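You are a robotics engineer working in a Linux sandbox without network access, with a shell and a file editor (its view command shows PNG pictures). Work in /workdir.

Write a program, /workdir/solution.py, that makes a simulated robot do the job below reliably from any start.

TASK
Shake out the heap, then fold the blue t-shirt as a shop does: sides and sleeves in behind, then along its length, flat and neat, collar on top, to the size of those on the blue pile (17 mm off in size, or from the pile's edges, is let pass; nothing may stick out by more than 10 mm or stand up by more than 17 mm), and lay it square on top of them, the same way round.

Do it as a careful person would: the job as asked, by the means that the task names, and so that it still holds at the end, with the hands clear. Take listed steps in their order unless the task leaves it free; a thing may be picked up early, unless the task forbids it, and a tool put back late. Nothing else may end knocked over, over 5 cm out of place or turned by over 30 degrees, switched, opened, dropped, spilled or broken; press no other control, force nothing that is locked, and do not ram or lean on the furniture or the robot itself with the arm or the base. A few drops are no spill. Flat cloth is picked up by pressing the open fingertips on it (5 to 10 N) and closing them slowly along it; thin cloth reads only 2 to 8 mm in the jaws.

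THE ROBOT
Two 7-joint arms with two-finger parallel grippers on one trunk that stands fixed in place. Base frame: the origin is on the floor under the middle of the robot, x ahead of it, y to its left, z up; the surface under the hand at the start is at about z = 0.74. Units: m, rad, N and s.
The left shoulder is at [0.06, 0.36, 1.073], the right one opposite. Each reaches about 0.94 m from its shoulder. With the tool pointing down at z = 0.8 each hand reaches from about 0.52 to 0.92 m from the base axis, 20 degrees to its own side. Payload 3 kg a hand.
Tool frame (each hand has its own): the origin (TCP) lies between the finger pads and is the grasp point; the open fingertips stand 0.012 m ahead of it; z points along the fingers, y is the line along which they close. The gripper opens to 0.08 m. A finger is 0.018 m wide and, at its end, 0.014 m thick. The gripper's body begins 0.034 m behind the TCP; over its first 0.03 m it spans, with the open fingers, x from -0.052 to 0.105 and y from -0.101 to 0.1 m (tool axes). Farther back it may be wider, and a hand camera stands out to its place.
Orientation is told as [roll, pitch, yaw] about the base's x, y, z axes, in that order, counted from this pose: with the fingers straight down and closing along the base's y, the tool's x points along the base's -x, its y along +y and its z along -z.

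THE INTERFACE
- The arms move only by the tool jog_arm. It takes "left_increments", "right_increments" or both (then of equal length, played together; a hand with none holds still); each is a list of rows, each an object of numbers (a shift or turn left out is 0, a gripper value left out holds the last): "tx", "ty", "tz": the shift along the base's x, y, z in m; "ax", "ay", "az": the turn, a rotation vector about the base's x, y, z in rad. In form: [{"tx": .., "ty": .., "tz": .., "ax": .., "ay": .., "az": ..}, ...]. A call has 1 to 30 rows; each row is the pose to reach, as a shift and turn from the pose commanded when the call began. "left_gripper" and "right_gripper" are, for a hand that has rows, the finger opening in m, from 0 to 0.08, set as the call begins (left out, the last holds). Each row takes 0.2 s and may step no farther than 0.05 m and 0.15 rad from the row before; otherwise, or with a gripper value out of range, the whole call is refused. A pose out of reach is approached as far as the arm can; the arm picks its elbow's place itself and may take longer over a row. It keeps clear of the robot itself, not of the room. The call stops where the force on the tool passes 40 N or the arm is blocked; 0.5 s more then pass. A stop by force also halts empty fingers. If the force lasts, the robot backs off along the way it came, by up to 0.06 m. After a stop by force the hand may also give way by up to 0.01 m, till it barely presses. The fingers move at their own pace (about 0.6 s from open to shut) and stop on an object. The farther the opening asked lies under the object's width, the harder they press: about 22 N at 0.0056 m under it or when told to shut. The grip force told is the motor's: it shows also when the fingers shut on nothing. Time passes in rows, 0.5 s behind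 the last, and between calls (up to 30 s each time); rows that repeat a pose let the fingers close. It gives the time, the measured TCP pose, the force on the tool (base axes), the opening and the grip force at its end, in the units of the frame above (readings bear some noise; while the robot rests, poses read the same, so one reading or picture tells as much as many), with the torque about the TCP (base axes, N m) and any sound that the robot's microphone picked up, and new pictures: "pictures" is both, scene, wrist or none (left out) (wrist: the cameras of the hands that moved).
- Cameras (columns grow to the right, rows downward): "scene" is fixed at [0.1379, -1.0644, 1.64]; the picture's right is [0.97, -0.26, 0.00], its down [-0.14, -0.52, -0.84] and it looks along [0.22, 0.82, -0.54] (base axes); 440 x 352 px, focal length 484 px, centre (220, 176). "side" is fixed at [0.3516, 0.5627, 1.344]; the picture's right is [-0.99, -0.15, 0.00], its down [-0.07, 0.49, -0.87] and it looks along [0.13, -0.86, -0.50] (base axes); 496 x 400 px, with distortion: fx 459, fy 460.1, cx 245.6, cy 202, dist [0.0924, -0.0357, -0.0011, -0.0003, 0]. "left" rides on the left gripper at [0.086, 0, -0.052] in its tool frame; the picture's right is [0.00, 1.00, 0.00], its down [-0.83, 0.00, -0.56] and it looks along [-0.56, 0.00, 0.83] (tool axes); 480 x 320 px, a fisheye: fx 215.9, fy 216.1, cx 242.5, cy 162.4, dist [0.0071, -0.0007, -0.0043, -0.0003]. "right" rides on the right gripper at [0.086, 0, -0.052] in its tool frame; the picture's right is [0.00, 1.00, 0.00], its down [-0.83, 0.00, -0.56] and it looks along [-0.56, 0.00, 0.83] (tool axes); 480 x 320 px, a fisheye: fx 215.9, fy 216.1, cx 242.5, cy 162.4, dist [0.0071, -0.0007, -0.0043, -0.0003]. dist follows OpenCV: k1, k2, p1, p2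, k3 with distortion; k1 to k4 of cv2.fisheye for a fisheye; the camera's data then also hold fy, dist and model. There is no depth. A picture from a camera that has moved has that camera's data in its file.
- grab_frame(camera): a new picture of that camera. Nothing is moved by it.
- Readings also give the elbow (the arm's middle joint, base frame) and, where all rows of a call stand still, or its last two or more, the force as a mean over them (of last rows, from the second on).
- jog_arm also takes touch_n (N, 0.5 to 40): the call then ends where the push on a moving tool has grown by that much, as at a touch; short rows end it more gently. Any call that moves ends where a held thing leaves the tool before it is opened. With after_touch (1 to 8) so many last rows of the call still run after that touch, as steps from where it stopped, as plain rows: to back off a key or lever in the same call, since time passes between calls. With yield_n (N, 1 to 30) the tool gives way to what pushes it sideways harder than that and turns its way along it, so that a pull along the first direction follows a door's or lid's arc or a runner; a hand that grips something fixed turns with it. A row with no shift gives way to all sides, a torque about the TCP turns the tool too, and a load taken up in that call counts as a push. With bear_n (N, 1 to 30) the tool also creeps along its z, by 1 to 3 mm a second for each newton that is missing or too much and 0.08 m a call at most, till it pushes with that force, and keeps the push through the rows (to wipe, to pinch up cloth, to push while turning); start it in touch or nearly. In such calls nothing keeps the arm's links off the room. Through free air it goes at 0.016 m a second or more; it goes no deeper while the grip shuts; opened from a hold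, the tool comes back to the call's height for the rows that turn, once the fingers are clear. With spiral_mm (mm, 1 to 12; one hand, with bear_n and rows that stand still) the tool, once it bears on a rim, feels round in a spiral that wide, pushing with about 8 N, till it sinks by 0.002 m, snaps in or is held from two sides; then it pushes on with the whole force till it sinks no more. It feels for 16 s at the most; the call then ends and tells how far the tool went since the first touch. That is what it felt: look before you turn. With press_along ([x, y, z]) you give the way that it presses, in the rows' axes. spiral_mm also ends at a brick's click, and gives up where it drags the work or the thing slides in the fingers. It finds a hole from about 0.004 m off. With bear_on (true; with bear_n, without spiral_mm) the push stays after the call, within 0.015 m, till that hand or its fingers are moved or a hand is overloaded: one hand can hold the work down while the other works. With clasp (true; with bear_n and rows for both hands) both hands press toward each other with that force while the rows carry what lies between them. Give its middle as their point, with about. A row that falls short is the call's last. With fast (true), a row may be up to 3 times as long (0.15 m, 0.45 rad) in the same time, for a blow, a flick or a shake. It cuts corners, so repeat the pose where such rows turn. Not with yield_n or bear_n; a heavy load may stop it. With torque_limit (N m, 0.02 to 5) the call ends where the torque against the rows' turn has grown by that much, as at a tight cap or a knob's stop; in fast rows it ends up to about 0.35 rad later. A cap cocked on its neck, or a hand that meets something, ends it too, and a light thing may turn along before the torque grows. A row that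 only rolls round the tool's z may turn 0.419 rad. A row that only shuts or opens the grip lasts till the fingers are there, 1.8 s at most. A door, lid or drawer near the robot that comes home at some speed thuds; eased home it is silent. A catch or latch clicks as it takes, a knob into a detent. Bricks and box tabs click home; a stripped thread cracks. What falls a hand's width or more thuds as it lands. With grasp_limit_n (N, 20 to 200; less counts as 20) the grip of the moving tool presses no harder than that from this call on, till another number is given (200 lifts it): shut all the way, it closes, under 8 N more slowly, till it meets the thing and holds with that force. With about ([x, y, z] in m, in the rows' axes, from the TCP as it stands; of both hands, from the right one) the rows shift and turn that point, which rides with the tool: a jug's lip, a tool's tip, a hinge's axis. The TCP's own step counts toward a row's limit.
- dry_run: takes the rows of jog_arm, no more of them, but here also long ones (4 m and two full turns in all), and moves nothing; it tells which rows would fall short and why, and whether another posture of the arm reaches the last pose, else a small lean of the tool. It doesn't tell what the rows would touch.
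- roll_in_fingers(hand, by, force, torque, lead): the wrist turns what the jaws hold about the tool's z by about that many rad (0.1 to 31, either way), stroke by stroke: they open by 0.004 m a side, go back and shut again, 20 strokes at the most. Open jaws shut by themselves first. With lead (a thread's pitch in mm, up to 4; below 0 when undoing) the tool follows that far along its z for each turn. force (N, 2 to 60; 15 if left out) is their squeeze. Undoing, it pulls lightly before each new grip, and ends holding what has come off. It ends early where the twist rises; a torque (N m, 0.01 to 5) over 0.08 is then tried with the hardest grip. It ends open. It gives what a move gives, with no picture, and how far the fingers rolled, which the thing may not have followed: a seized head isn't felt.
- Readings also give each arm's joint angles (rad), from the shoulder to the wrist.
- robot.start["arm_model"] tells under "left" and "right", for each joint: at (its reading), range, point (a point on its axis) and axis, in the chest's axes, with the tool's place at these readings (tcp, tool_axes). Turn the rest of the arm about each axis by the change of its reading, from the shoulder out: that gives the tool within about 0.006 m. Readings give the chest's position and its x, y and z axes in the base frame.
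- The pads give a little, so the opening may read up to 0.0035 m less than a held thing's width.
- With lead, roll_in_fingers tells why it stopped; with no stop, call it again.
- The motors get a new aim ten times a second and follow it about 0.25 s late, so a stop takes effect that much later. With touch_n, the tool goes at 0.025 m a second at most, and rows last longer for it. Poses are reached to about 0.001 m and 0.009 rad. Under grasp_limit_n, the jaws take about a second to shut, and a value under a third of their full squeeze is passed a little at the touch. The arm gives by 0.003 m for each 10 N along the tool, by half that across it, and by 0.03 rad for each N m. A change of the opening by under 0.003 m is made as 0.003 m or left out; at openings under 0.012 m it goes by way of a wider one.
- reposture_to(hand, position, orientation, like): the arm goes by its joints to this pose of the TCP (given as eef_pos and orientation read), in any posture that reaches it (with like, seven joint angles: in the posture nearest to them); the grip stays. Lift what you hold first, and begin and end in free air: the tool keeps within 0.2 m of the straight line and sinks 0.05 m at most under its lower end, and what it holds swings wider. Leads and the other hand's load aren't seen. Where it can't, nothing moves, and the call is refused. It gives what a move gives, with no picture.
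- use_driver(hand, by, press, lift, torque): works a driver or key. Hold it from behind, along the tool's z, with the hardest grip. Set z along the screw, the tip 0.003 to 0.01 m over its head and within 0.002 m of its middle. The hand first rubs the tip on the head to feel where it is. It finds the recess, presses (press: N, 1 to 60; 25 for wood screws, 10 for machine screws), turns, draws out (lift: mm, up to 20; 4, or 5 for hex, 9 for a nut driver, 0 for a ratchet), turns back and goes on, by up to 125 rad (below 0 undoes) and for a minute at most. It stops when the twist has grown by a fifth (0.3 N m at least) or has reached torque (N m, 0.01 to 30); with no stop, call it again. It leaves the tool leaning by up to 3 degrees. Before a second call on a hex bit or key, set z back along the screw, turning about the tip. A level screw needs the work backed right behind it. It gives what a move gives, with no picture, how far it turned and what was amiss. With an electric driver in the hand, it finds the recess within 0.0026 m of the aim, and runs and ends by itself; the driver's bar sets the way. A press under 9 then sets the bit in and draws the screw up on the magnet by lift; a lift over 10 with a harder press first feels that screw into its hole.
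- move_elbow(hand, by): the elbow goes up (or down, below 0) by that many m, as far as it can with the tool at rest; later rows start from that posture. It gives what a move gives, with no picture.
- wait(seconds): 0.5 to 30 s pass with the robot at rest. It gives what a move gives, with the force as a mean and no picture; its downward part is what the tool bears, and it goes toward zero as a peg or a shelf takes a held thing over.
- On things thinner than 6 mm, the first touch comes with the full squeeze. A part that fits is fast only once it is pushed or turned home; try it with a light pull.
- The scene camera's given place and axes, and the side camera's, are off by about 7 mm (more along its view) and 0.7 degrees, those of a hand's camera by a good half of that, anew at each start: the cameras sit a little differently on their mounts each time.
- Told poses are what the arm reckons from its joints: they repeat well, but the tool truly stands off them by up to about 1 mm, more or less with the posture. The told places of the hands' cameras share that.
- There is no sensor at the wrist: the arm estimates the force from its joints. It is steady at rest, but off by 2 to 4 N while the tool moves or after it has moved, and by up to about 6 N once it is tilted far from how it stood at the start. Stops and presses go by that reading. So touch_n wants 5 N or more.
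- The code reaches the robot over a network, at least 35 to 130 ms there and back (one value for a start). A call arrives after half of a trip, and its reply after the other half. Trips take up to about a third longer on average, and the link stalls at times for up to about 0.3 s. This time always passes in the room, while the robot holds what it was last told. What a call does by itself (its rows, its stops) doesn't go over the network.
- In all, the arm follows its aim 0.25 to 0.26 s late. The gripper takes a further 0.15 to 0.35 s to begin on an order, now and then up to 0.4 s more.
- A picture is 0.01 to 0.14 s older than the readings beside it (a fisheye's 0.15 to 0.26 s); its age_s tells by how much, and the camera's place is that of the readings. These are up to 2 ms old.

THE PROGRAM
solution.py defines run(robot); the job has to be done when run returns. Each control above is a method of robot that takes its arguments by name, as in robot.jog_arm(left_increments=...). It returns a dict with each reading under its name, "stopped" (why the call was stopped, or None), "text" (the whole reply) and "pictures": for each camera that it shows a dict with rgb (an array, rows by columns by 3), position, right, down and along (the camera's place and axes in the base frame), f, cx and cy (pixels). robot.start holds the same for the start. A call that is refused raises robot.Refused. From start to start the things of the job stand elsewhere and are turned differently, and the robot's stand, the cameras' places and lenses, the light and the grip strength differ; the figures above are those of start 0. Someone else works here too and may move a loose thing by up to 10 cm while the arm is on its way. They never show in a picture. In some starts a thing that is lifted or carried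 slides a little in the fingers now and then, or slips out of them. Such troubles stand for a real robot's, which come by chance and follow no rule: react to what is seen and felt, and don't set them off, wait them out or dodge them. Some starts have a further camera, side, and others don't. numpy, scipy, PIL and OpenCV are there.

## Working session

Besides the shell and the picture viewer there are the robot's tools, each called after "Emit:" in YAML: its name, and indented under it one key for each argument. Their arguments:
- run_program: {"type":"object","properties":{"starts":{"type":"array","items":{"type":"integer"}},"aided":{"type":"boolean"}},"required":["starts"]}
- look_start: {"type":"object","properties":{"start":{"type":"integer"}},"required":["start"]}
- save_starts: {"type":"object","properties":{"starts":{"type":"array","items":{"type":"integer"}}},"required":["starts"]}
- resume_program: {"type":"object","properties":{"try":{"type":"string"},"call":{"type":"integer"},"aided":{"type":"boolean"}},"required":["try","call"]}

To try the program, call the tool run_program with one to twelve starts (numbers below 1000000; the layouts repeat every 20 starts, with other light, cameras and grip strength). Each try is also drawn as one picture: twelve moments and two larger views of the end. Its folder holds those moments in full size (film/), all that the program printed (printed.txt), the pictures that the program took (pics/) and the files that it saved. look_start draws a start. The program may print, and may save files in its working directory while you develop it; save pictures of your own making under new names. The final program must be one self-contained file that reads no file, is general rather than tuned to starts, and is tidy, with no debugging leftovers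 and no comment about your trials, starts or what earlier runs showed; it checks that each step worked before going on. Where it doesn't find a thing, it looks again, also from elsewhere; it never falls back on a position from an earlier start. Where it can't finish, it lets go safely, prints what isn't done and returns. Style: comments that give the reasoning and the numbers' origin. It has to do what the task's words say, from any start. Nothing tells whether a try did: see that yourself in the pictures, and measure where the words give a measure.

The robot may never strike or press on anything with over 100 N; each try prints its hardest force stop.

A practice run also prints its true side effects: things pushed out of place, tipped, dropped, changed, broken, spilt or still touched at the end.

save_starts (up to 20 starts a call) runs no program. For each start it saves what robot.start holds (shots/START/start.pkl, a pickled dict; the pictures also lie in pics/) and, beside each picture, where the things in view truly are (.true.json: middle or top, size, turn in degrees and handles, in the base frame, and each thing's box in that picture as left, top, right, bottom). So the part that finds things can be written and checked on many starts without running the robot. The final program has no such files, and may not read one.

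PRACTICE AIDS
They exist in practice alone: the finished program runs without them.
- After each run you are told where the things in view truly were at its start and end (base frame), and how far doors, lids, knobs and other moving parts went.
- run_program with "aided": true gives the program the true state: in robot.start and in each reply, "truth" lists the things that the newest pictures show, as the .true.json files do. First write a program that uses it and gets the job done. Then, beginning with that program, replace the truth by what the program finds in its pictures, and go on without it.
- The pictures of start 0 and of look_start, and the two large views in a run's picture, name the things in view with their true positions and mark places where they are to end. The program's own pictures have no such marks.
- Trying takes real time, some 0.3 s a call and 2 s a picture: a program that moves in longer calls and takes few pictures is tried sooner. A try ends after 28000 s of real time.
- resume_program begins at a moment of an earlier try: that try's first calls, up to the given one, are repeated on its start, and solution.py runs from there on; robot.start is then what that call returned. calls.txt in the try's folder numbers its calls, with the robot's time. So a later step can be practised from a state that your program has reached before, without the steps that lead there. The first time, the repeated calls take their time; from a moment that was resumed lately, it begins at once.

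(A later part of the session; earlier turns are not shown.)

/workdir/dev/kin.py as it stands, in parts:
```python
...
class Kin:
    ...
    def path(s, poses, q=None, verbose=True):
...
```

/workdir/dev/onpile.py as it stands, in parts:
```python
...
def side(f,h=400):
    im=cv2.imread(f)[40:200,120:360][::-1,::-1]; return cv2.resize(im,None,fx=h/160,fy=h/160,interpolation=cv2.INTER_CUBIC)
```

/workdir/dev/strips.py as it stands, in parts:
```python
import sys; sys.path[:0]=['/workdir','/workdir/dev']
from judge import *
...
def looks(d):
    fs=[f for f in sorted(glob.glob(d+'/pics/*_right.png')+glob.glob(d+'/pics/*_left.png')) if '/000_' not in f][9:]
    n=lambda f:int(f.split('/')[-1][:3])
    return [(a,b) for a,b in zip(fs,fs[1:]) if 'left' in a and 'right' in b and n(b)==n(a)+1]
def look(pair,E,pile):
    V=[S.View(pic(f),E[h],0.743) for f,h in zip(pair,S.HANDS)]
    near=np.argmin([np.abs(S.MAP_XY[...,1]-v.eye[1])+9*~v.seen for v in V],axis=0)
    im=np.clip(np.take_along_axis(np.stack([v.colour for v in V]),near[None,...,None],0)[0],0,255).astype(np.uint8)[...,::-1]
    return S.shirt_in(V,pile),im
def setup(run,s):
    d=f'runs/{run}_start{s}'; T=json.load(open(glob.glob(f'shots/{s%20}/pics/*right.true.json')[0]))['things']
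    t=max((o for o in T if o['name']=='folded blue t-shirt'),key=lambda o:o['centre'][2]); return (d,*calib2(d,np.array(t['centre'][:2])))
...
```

Emit:
run_program:
  starts: [123,124,125,126,127,128]
  aided: false

```text
start 123: the program ran to its end; ended at 450 s after 275 calls; force stops 0; side effects: none; picture: runs/040_start123/film.png
truly, at the start (base frame, m): blue t-shirt middle [0.512, -0.063, 0.774], its own corners (two of the hem, then the upper outer ends) [[0.523, -0.029, 0.741], [0.534, -0.087, 0.742], [0.521, -0.175, 0.741], [0.469, -0.01, 0.741]], the middle of its top edge [0.517, -0.087, 0.797], 18% lying open; folded blue t-shirt middle [0.572, -0.302, 0.771], turned -102.0 degrees; folded blue t-shirt middle [0.581, -0.304, 0.75], turned -104.0 degrees; small dropper bottle middle [0.408, 0.369, 0.773], turned -115.0 degrees; small dropper bottle middle [0.448, 0.411, 0.773], turned -65.0 degrees; icing bottle middle [0.488, -0.59, 0.791], turned -90.0 degrees; icing bottle middle [0.568, -0.59, 0.791], turned -90.0 degrees; icing bottle middle [0.648, -0.59, 0.791], turned -90.0 degrees; small dropper bottle middle [0.408, 0.453, 0.773], turned -90.0 degrees; colour holder middle [0.518, 0.495, 0.753], turned -90.0 degrees; striped tea towel middle [0.707, 0.504, 0.767], its own corners [[0.72, 0.646, 0.766], [0.642, 0.504, 0.745], [0.788, 0.402, 0.747], [0.777, 0.488, 0.745]], 20% lying open; small dropper bottle middle [0.448, 0.495, 0.773], turned -115.0 degrees; towel tray middle [0.693, 0.495, 0.752], turned -90.0 degrees; washing basket middle [0.859, -0.371, 0.777], turned -92.0 degrees
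truly, at the end (base frame, m): blue t-shirt middle [0.566, -0.299, 0.794], its own corners (two of the hem, then the upper outer ends) [[0.657, -0.303, 0.795], [0.636, -0.363, 0.8], [0.616, -0.276, 0.803], [0.58, -0.279, 0.787]], the middle of its top edge [0.671, -0.311, 0.791], 26% lying open; small dropper bottle middle [0.448, 0.411, 0.773], turned -65.0 degrees; small dropper bottle middle [0.408, 0.453, 0.773], turned -90.0 degrees; small dropper bottle middle [0.408, 0.369, 0.773], turned -115.0 degrees; small dropper bottle middle [0.448, 0.495, 0.773], turned -115.0 degrees; small dropper bottle middle [0.408, 0.537, 0.773], turned -65.0 degrees; colour holder middle [0.518, 0.495, 0.753], turned -90.0 degrees; icing bottle middle [0.488, -0.59, 0.791], turned -90.0 degrees; small dropper bottle middle [0.448, 0.579, 0.773], turned -90.0 degrees; folded blue t-shirt middle [0.572, -0.302, 0.771], turned -102.0 degrees; icing bottle middle [0.568, -0.59, 0.791], turned -90.0 degrees; small dropper bottle middle [0.408, 0.621, 0.773], turned -115.0 degrees; folded blue t-shirt middle [0.581, -0.304, 0.75], turned -104.0 degrees; icing bottle middle [0.648, -0.59, 0.791], turned -90.0 degrees; round nozzle middle [0.478, -0.66, 0.758], turned -90.0 degrees; star nozzle middle [0.538, -0.66, 0.759], turned -90.0 degrees
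The shirt lies folded on the pile. The stack measures 189 by 216 mm and stands 4 mm at most over the pile's edges.

start 124: the program ran to its end; ended at 434 s after 234 calls; force stops 0; side effects: none; picture: runs/040_start124/film.png
truly, at the start (base frame, m): blue t-shirt middle [0.412, -0.063, 0.774], its own corners (two of the hem, then the upper outer ends) [[0.423, -0.029, 0.741], [0.434, -0.087, 0.742], [0.421, -0.175, 0.741], [0.369, -0.01, 0.741]], the middle of its top edge [0.417, -0.087, 0.797], 18% lying open; folded blue t-shirt middle [0.457, -0.334, 0.771], turned -58.0 degrees; folded blue t-shirt middle [0.462, -0.329, 0.75], turned -60.0 degrees; icing bottle middle [0.468, -0.59, 0.791], turned -90.0 degrees; icing bottle middle [0.548, -0.59, 0.791], turned -90.0 degrees; icing bottle middle [0.388, -0.59, 0.791], turned -90.0 degrees; washing basket middle [0.768, -0.348, 0.777], turned -87.0 degrees; striped tea towel middle [0.607, 0.504, 0.767], its own corners [[0.62, 0.646, 0.766], [0.542, 0.504, 0.745], [0.688, 0.402, 0.747], [0.677, 0.488, 0.745]], 20% lying open; towel tray middle [0.593, 0.495, 0.752], turned -90.0 degrees; small dropper bottle middle [0.348, 0.411, 0.773], turned -65.0 degrees; grass nozzle middle [0.498, -0.66, 0.756], turned -90.0 degrees
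truly, at the end (base frame, m): blue t-shirt middle [0.445, -0.342, 0.796], its own corners (two of the hem, then the upper outer ends) [[0.486, -0.307, 0.785], [0.526, -0.335, 0.785], [0.456, -0.296, 0.809], [0.419, -0.329, 0.799]], the middle of its top edge [0.542, -0.277, 0.783], 26% lying open; folded blue t-shirt middle [0.457, -0.334, 0.771], turned -58.0 degrees; small dropper bottle middle [0.348, 0.411, 0.773], turned -65.0 degrees; small dropper bottle middle [0.348, 0.495, 0.773], turned -115.0 degrees; colour holder middle [0.418, 0.495, 0.753], turned -90.0 degrees; small dropper bottle middle [0.308, 0.453, 0.773], turned -90.0 degrees; folded blue t-shirt middle [0.462, -0.329, 0.75], turned -60.0 degrees; icing bottle middle [0.468, -0.59, 0.791], turned -90.0 degrees; small dropper bottle middle [0.308, 0.369, 0.773], turned -115.0 degrees; icing bottle middle [0.388, -0.59, 0.791], turned -90.0 degrees; icing bottle middle [0.548, -0.59, 0.791], turned -90.0 degrees; striped tea towel middle [0.607, 0.504, 0.767], its own corners [[0.62, 0.646, 0.766], [0.542, 0.504, 0.745], [0.688, 0.402, 0.747], [0.677, 0.488, 0.745]], 20% lying open; small dropper bottle middle [0.308, 0.537, 0.773], turned -65.0 degrees; small dropper bottle middle [0.348, 0.579, 0.773], turned -90.0 degrees; towel tray middle [0.593, 0.495, 0.752], turned -90.0 degrees; small dropper bottle middle [0.308, 0.621, 0.773], turned -115.0 degrees
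The shirt lies folded on the pile. The stack measures 181 by 228 mm and stands 0 mm at most over the pile's edges.

start 125: the program ran to its end; ended at 487 s after 256 calls; force stops 0; side effects: none; picture: runs/040_start125/film.png
truly, at the start (base frame, m): blue t-shirt middle [0.418, -0.068, 0.776], its own corners (two of the hem, then the upper outer ends) [[0.353, -0.067, 0.742], [0.413, -0.062, 0.741], [0.455, -0.163, 0.741], [0.365, 0.008, 0.746]], the middle of its top edge [0.506, -0.069, 0.75], 19% lying open; folded blue t-shirt middle [0.421, -0.369, 0.771], turned -80.0 degrees; washing basket middle [0.757, -0.34, 0.777], turned -84.0 degrees; folded blue t-shirt middle [0.432, -0.357, 0.75], turned -83.0 degrees; icing bottle middle [0.548, -0.59, 0.791], turned -90.0 degrees
truly, at the end (base frame, m): blue t-shirt middle [0.416, -0.369, 0.794], its own corners (two of the hem, then the upper outer ends) [[0.495, -0.341, 0.792], [0.489, -0.387, 0.791], [0.45, -0.315, 0.802], [0.423, -0.318, 0.791]], the middle of its top edge [0.53, -0.355, 0.783], 27% lying open; folded blue t-shirt middle [0.421, -0.369, 0.771], turned -80.0 degrees; small dropper bottle middle [0.348, 0.411, 0.773], turned -65.0 degrees; folded blue t-shirt middle [0.432, -0.357, 0.75], turned -83.0 degrees; small dropper bottle middle [0.348, 0.495, 0.773], turned -115.0 degrees; colour holder middle [0.418, 0.495, 0.753], turned -90.0 degrees; small dropper bottle middle [0.308, 0.453, 0.773], turned -90.0 degrees; icing bottle middle [0.468, -0.59, 0.791], turned -90.0 degrees; small dropper bottle middle [0.308, 0.369, 0.773], turned -115.0 degrees; icing bottle middle [0.388, -0.59, 0.791], turned -90.0 degrees; icing bottle middle [0.548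, -0.59, 0.791], turned -90.0 degrees; small dropper bottle middle [0.308, 0.537, 0.773], turned -65.0 degrees; striped tea towel middle [0.607, 0.504, 0.767], its own corners [[0.62, 0.646, 0.766], [0.542, 0.504, 0.745], [0.688, 0.402, 0.747], [0.677, 0.488, 0.745]], 20% lying open; small dropper bottle middle [0.348, 0.579, 0.773], turned -90.0 degrees; towel tray middle [0.593, 0.495, 0.752], turned -90.0 degrees; small dropper bottle middle [0.308, 0.621, 0.773], turned -115.0 degrees
The shirt lies folded on the pile. The stack measures 189 by 228 mm and stands 3 mm at most over the pile's edges.

start 126: the program ran to its end; ended at 639 s after 346 calls; force stops 0; side effects: none; picture: runs/040_start126/film.png
truly, at the start (base frame, m): blue t-shirt middle [0.42, -0.087, 0.774], its own corners (two of the hem, then the upper outer ends) [[0.409, -0.121, 0.741], [0.398, -0.063, 0.742], [0.411, 0.025, 0.741], [0.463, -0.14, 0.741]], the middle of its top edge [0.415, -0.063, 0.797], 18% lying open; folded blue t-shirt middle [0.424, -0.343, 0.771], turned -109.0 degrees; folded blue t-shirt middle [0.433, -0.341, 0.75], turned -112.0 degrees; icing bottle middle [0.468, -0.59, 0.791], turned -90.0 degrees; icing bottle middle [0.388, -0.59, 0.791], turned -90.0 degrees; icing bottle middle [0.548, -0.59, 0.791], turned -90.0 degrees; washing basket middle [0.755, -0.323, 0.777], turned -96.0 degrees; star nozzle middle [0.438, -0.66, 0.759], turned -90.0 degrees; round nozzle middle [0.378, -0.66, 0.758], turned -90.0 degrees
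truly, at the end (base frame, m): blue t-shirt middle [0.419, -0.339, 0.793], its own corners (two of the hem, then the upper outer ends) [[0.505, -0.343, 0.789], [0.474, -0.394, 0.791], [0.473, -0.3, 0.801], [0.446, -0.391, 0.79]], the middle of its top edge [0.528, -0.359, 0.783], 28% lying open; folded blue t-shirt middle [0.424, -0.343, 0.771], turned -109.0 degrees; small dropper bottle middle [0.348, 0.411, 0.773], turned -65.0 degrees; small dropper bottle middle [0.348, 0.495, 0.773], turned -115.0 degrees; colour holder middle [0.418, 0.495, 0.753], turned -90.0 degrees; folded blue t-shirt middle [0.433, -0.341, 0.75], turned -112.0 degrees; small dropper bottle middle [0.308, 0.453, 0.773], turned -90.0 degrees; icing bottle middle [0.468, -0.59, 0.791], turned -90.0 degrees; small dropper bottle middle [0.308, 0.369, 0.773], turned -115.0 degrees; icing bottle middle [0.388, -0.59, 0.791], turned -90.0 degrees; icing bottle middle [0.548, -0.59, 0.791], turned -90.0 degrees; striped tea towel middle [0.607, 0.504, 0.767], its own corners [[0.62, 0.646, 0.766], [0.542, 0.504, 0.745], [0.688, 0.402, 0.747], [0.677, 0.488, 0.745]], 20% lying open; small dropper bottle middle [0.308, 0.537, 0.773], turned -65.0 degrees; small dropper bottle middle [0.348, 0.579, 0.773], turned -90.0 degrees; towel tray middle [0.593, 0.495, 0.752], turned -90.0 degrees; small dropper bottle middle [0.308, 0.621, 0.773], turned -115.0 degrees
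The shirt lies folded on the pile. The stack measures 190 by 228 mm and stands 4 mm at most over the pile's edges.

start 127: the program ran to its end; ended at 931 s after 488 calls; force stops 0; side effects: none; picture: runs/040_start127/film.png
truly, at the start (base frame, m): blue t-shirt middle [0.42, -0.187, 0.774], its own corners (two of the hem, then the upper outer ends) [[0.409, -0.22, 0.741], [0.398, -0.163, 0.742], [0.411, -0.074, 0.741], [0.463, -0.24, 0.741]], the middle of its top edge [0.415, -0.162, 0.797], 18% lying open; folded blue t-shirt middle [0.486, -0.447, 0.771], turned -96.0 degrees; folded blue t-shirt middle [0.496, -0.45, 0.75], turned -98.0 degrees; icing bottle middle [0.468, -0.69, 0.791], turned -90.0 degrees; icing bottle middle [0.388, -0.69, 0.791], turned -90.0 degrees; icing bottle middle [0.548, -0.69, 0.791], turned -90.0 degrees; star nozzle middle [0.438, -0.76, 0.759], turned -90.0 degrees; grass nozzle middle [0.498, -0.76, 0.756], turned -90.0 degrees; round nozzle middle [0.378, -0.76, 0.758], turned -90.0 degrees; washing basket middle [0.759, -0.439, 0.777], turned -92.0 degrees
truly, at the end (base frame, m): blue t-shirt middle [0.478, -0.444, 0.794], its own corners (two of the hem, then the upper outer ends) [[0.567, -0.436, 0.796], [0.541, -0.458, 0.787], [0.538, -0.402, 0.802], [0.499, -0.47, 0.79]], the middle of its top edge [0.592, -0.433, 0.788], 27% lying open; folded blue t-shirt middle [0.486, -0.447, 0.771], turned -96.0 degrees; small dropper bottle middle [0.348, 0.395, 0.773], turned -115.0 degrees; colour holder middle [0.418, 0.395, 0.753], turned -90.0 degrees; small dropper bottle middle [0.348, 0.479, 0.773], turned -90.0 degrees; folded blue t-shirt middle [0.496, -0.45, 0.75], turned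 -98.0 degrees; small dropper bottle middle [0.308, 0.437, 0.773], turned -65.0 degrees; small dropper bottle middle [0.348, 0.311, 0.773], turned -65.0 degrees; small dropper bottle middle [0.308, 0.353, 0.773], turned -90.0 degrees; striped tea towel middle [0.607, 0.404, 0.767], its own corners [[0.62, 0.546, 0.766], [0.542, 0.404, 0.745], [0.688, 0.302, 0.747], [0.677, 0.388, 0.745]], 20% lying open; small dropper bottle middle [0.308, 0.521, 0.773], turned -115.0 degrees; towel tray middle [0.593, 0.395, 0.752], turned -90.0 degrees; small dropper bottle middle [0.308, 0.269, 0.773], turned -115.0 degrees; icing bottle middle [0.468, -0.69, 0.791], turned -90.0 degrees; icing bottle middle [0.388, -0.69, 0.791], turned -90.0 degrees; icing bottle middle [0.548, -0.69, 0.791], turned -90.0 degrees
Beginning anew: the shirt is not folded to the pile's width.
The shirt lies folded on the pile. The stack measures 185 by 226 mm and stands 0 mm at most over the pile's edges.

start 128: the program ran to its end; ended at 661 s after 352 calls; force stops 0; side effects: none; picture: runs/040_start128/film.png
truly, at the start (base frame, m): blue t-shirt middle [0.47, -0.087, 0.774], its own corners (two of the hem, then the upper outer ends) [[0.459, -0.12, 0.741], [0.448, -0.063, 0.742], [0.461, 0.026, 0.741], [0.513, -0.14, 0.741]], the middle of its top edge [0.465, -0.062, 0.797], 18% lying open; folded blue t-shirt middle [0.499, -0.373, 0.771], turned -91.0 degrees; folded blue t-shirt middle [0.509, -0.371, 0.75], turned -94.0 degrees; icing bottle middle [0.438, -0.59, 0.791], turned -90.0 degrees; icing bottle middle [0.518, -0.59, 0.791], turned -90.0 degrees; icing bottle middle [0.598, -0.59, 0.791], turned -90.0 degrees; round nozzle middle [0.428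, -0.66, 0.758], turned -90.0 degrees; star nozzle middle [0.488, -0.66, 0.759], turned -90.0 degrees; grass nozzle middle [0.548, -0.66, 0.756], turned -90.0 degrees; small dropper bottle middle [0.358, 0.369, 0.773], turned -115.0 degrees
truly, at the end (base frame, m): blue t-shirt middle [0.494, -0.37, 0.793], its own corners (two of the hem, then the upper outer ends) [[0.582, -0.338, 0.797], [0.581, -0.423, 0.793], [0.514, -0.338, 0.794], [0.527, -0.384, 0.787]], the middle of its top edge [0.601, -0.372, 0.785], 28% lying open; small dropper bottle middle [0.398, 0.411, 0.773], turned -65.0 degrees; folded blue t-shirt middle [0.499, -0.373, 0.771], turned -91.0 degrees; small dropper bottle middle [0.398, 0.495, 0.773], turned -115.0 degrees; small dropper bottle middle [0.358, 0.453, 0.773], turned -90.0 degrees; small dropper bottle middle [0.358, 0.369, 0.773], turned -115.0 degrees; colour holder middle [0.468, 0.495, 0.753], turned -90.0 degrees; folded blue t-shirt middle [0.509, -0.371, 0.75], turned -94.0 degrees; icing bottle middle [0.438, -0.59, 0.791], turned -90.0 degrees; small dropper bottle middle [0.358, 0.537, 0.773], turned -65.0 degrees; icing bottle middle [0.518, -0.59, 0.791], turned -90.0 degrees; small dropper bottle middle [0.398, 0.579, 0.773], turned -90.0 degrees; icing bottle middle [0.598, -0.59, 0.791], turned -90.0 degrees; small dropper bottle middle [0.358, 0.621, 0.773], turned -115.0 degrees; striped tea towel middle [0.657, 0.504, 0.767], its own corners [[0.67, 0.646, 0.766], [0.592, 0.504, 0.745], [0.738, 0.402, 0.747], [0.727, 0.488, 0.745]], 20% lying open; towel tray middle [0.643, 0.495, 0.752], turned -90.0 degrees
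The shirt lies folded on the pile. The stack measures 188 by 217 mm and stands 3 mm at most over the pile's edges.
```

```bash
cd /workdir; cmp solution.py runs/040_start123/solution.py && echo "solution.py is the file that was run"; python3 dev/judge2.py 040 123 124 125 126 127 128; python3 dev/judge.py 040 123 124 125 126 127 128
```

```text
solution.py is the file that was run
123 pile rect [181 217] turn -0.5 widths [170 175 174 176 178 178 179 179 179] out of median side L 2 R 1
123 end  rect [188 216] turn -1.8 widths [177 180 181 183 185 187 185 187 188] out of median side L 2 R 2
124 end  rect [178 226] turn -1.5 widths [166 171 171 174 174 175 175 177 178] out of median side L 4 R 1
125 end  rect [187 225] turn -1.5 widths [173 173 174 176 179 183 183 186 185] out of median side L 5 R 3
126 end  rect [186 226] turn -2.0 widths [174 177 179 179 180 184 183 184 186] out of median side L 3 R 2
127 end  rect [184 226] turn -2.0 widths [175 175 180 184 182 182 180 179 183] out of median side L 1 R 2
128 end  rect [192 220] turn -0.8 widths [175 180 180 180 180 184 186 189 192] out of median side L 7 R 3
123 pile [-90, 92, -111, 106] [2.0, -33.0] end [-92, 100, -109, 110] [9.0, -40.0]
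124 pile [-89, 94, -110, 106] [3.0, -33.0] end [-91, 92, -115, 113] [12.0, -31.0]
125 pile [-88, 93, -110, 106] [3.0, -33.0] end [-90, 99, -110, 118] [-2.0, -26.0]
126 pile [-91, 91, -112, 106] [1.0, -34.0] end [-92, 100, -112, 116] [8.0, -26.0]
127 pile [-90, 92, -109, 108] [1.0, -31.0] end [-92, 97, -113, 117] [4.0, -29.0]
128 pile [-89, 90, -109, 104] [2.0, -34.0] end [-92, 100, -111, 110] [5.0, -32.0]
```

View /workdir/view/m.png

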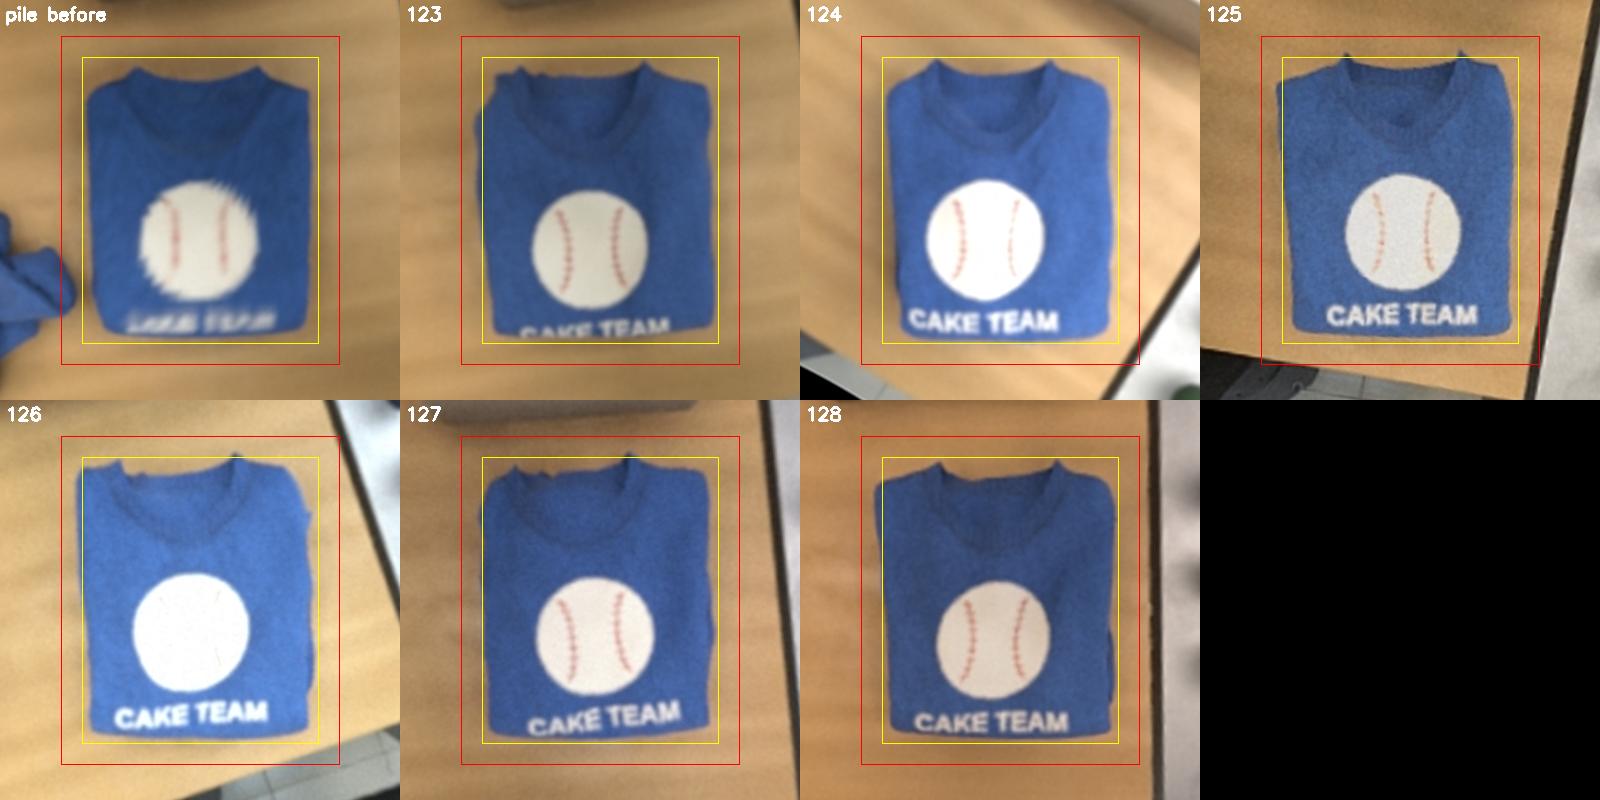

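```bash
cd /workdir; python3 - <<'EOF'
import cv2,glob,numpy as np
T=[]
for s in range(123,129):
    im=cv2.imread(sorted(glob.glob(f'runs/040_start{s}/film/*.png'))[-1]); im=cv2.resize(im,(640,400)); cv2.putText(im,str(s),(5,25),0,0.8,(0,255,255),2); T.append(im)
cv2.imwrite('view/side.png',np.vstack([np.hstack(T[:3]),np.hstack(T[3:])]))
EOF
cat > /tmp/seq.py <<'EOF'
import sys; sys.path[:0]=['/workdir','/workdir/dev']
from strips import *
rows=[]
for run,s in [('037',k) for k in range(116,120)]+[('040',k) for k in range(123,129)]:
    d,E,pile=setup(run,s); row=[]
    for pr in looks(d):
        sh,im=look(pr,E,pile); t=cv2.resize(np.ascontiguousarray(im[50:370,170:560][::-1,::-1]),(128,105),interpolation=cv2.INTER_AREA)
        cv2.putText(t,f'{s} {pr[0].split("/")[-1][:3]}',(1,10),0,0.35,(0,0,0),1); row.append(t)
    while len(row)%15: row.append(row[0]*0)
    rows+=[np.hstack(row[i:i+15]) for i in range(0,len(row),15)]
cv2.imwrite('view/m.png',np.vstack(rows))
EOF
timeout 400 python3 /tmp/seq.py
```

```text
(no output)
```

View /workdir/view/side.png

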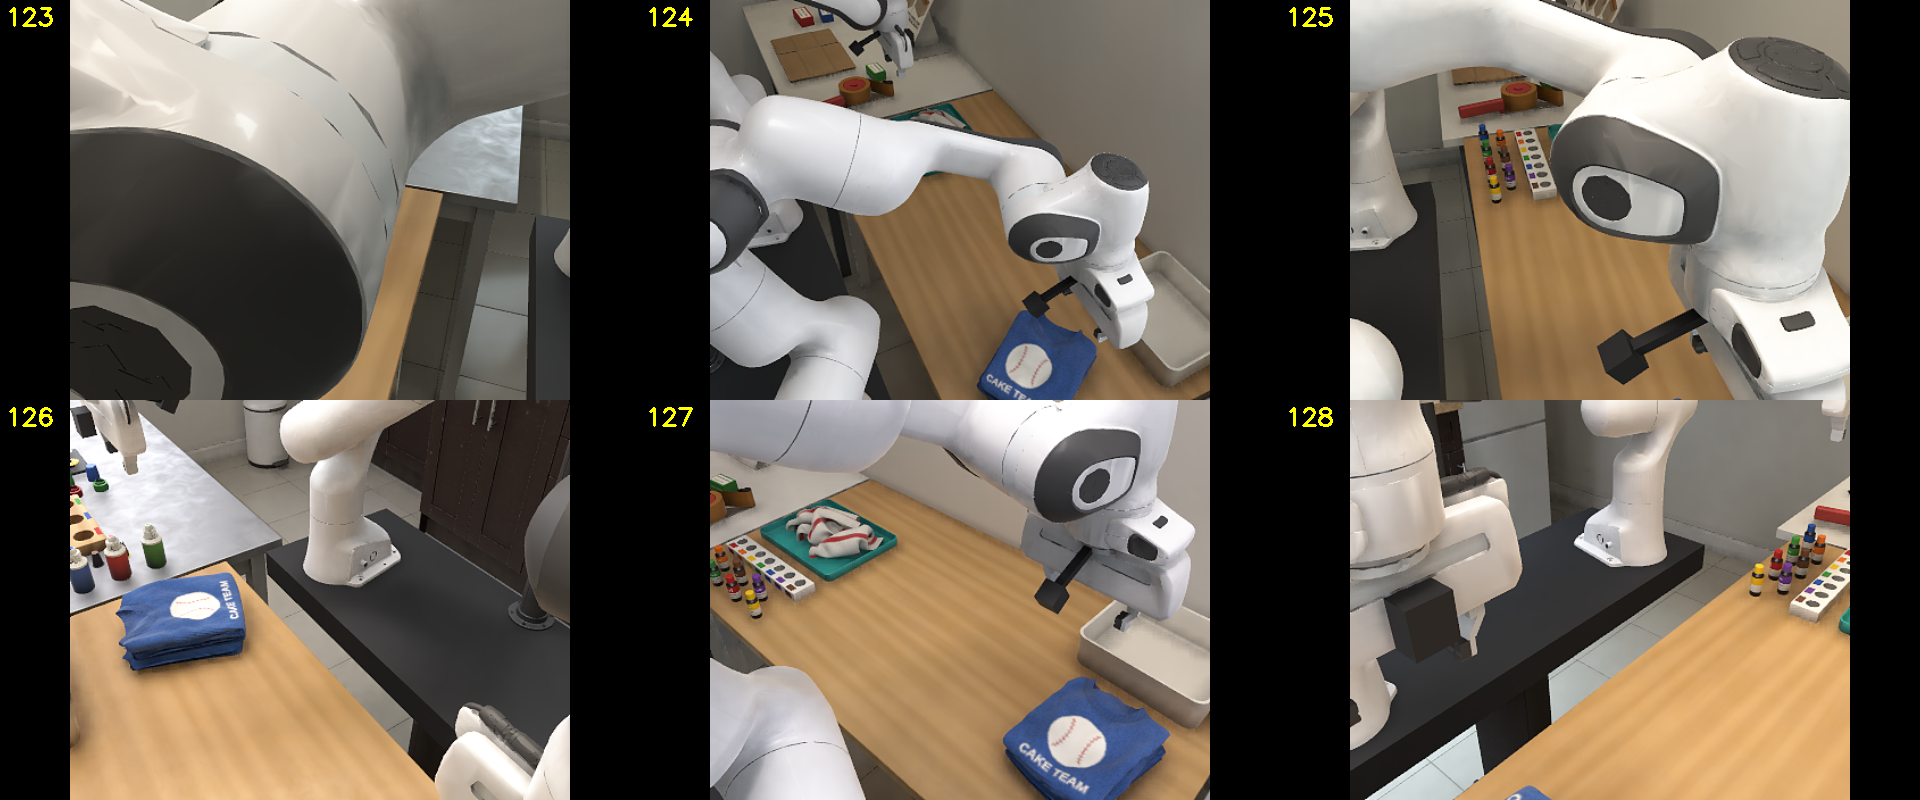

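View /workdir/view/m.png

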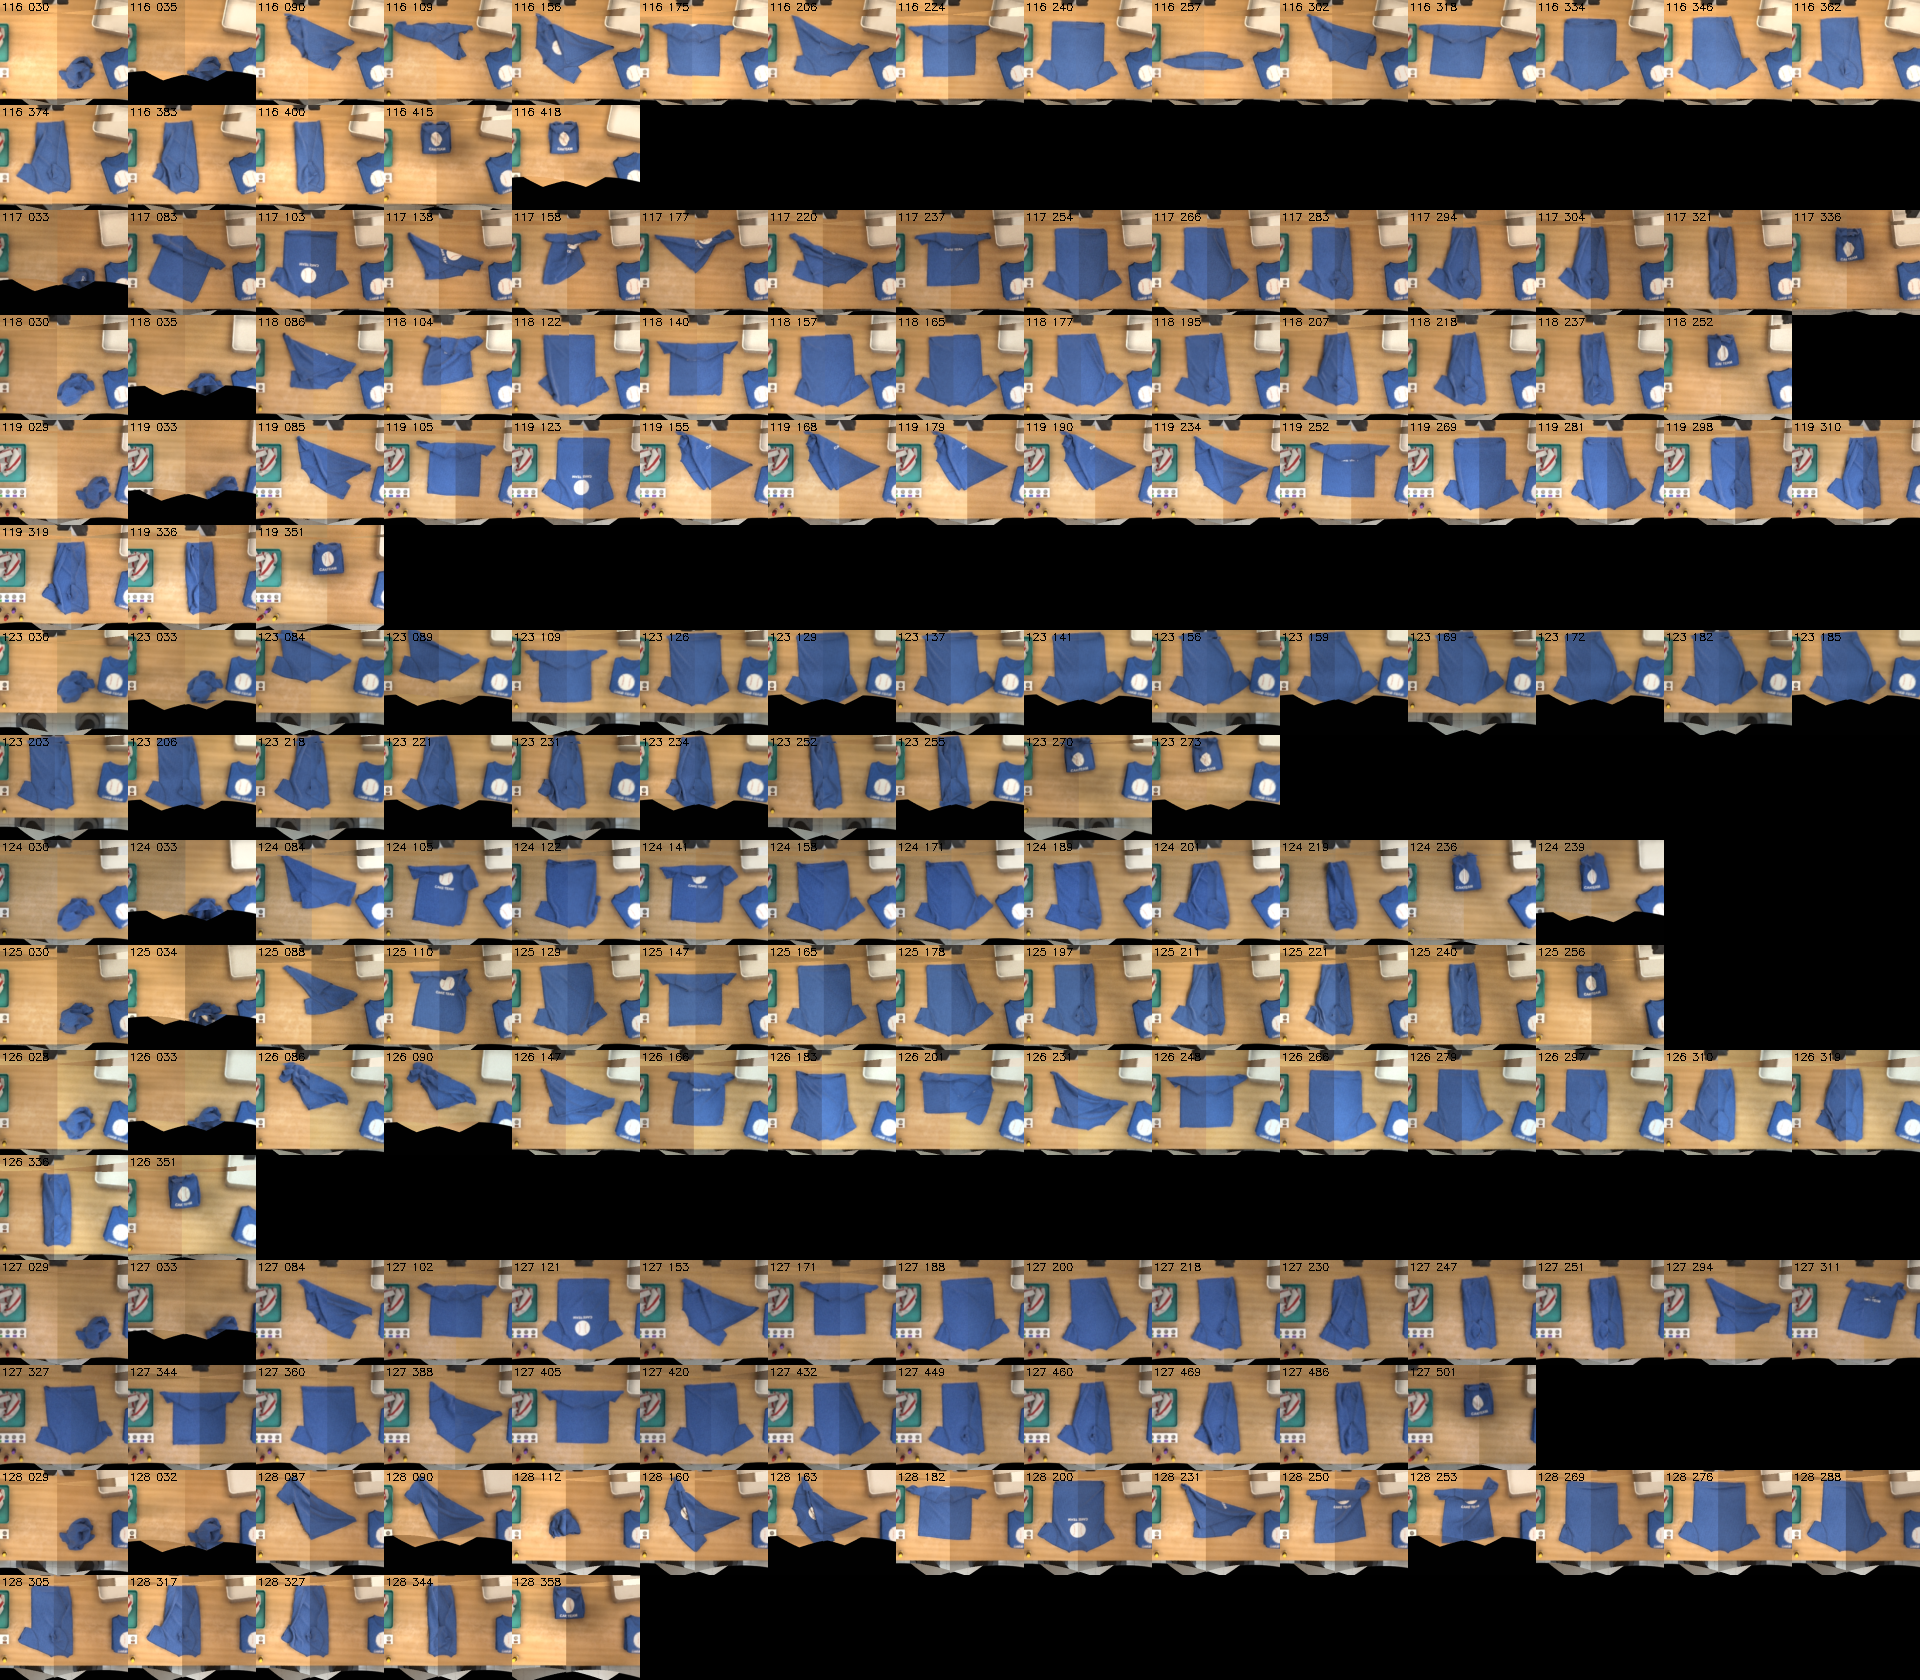

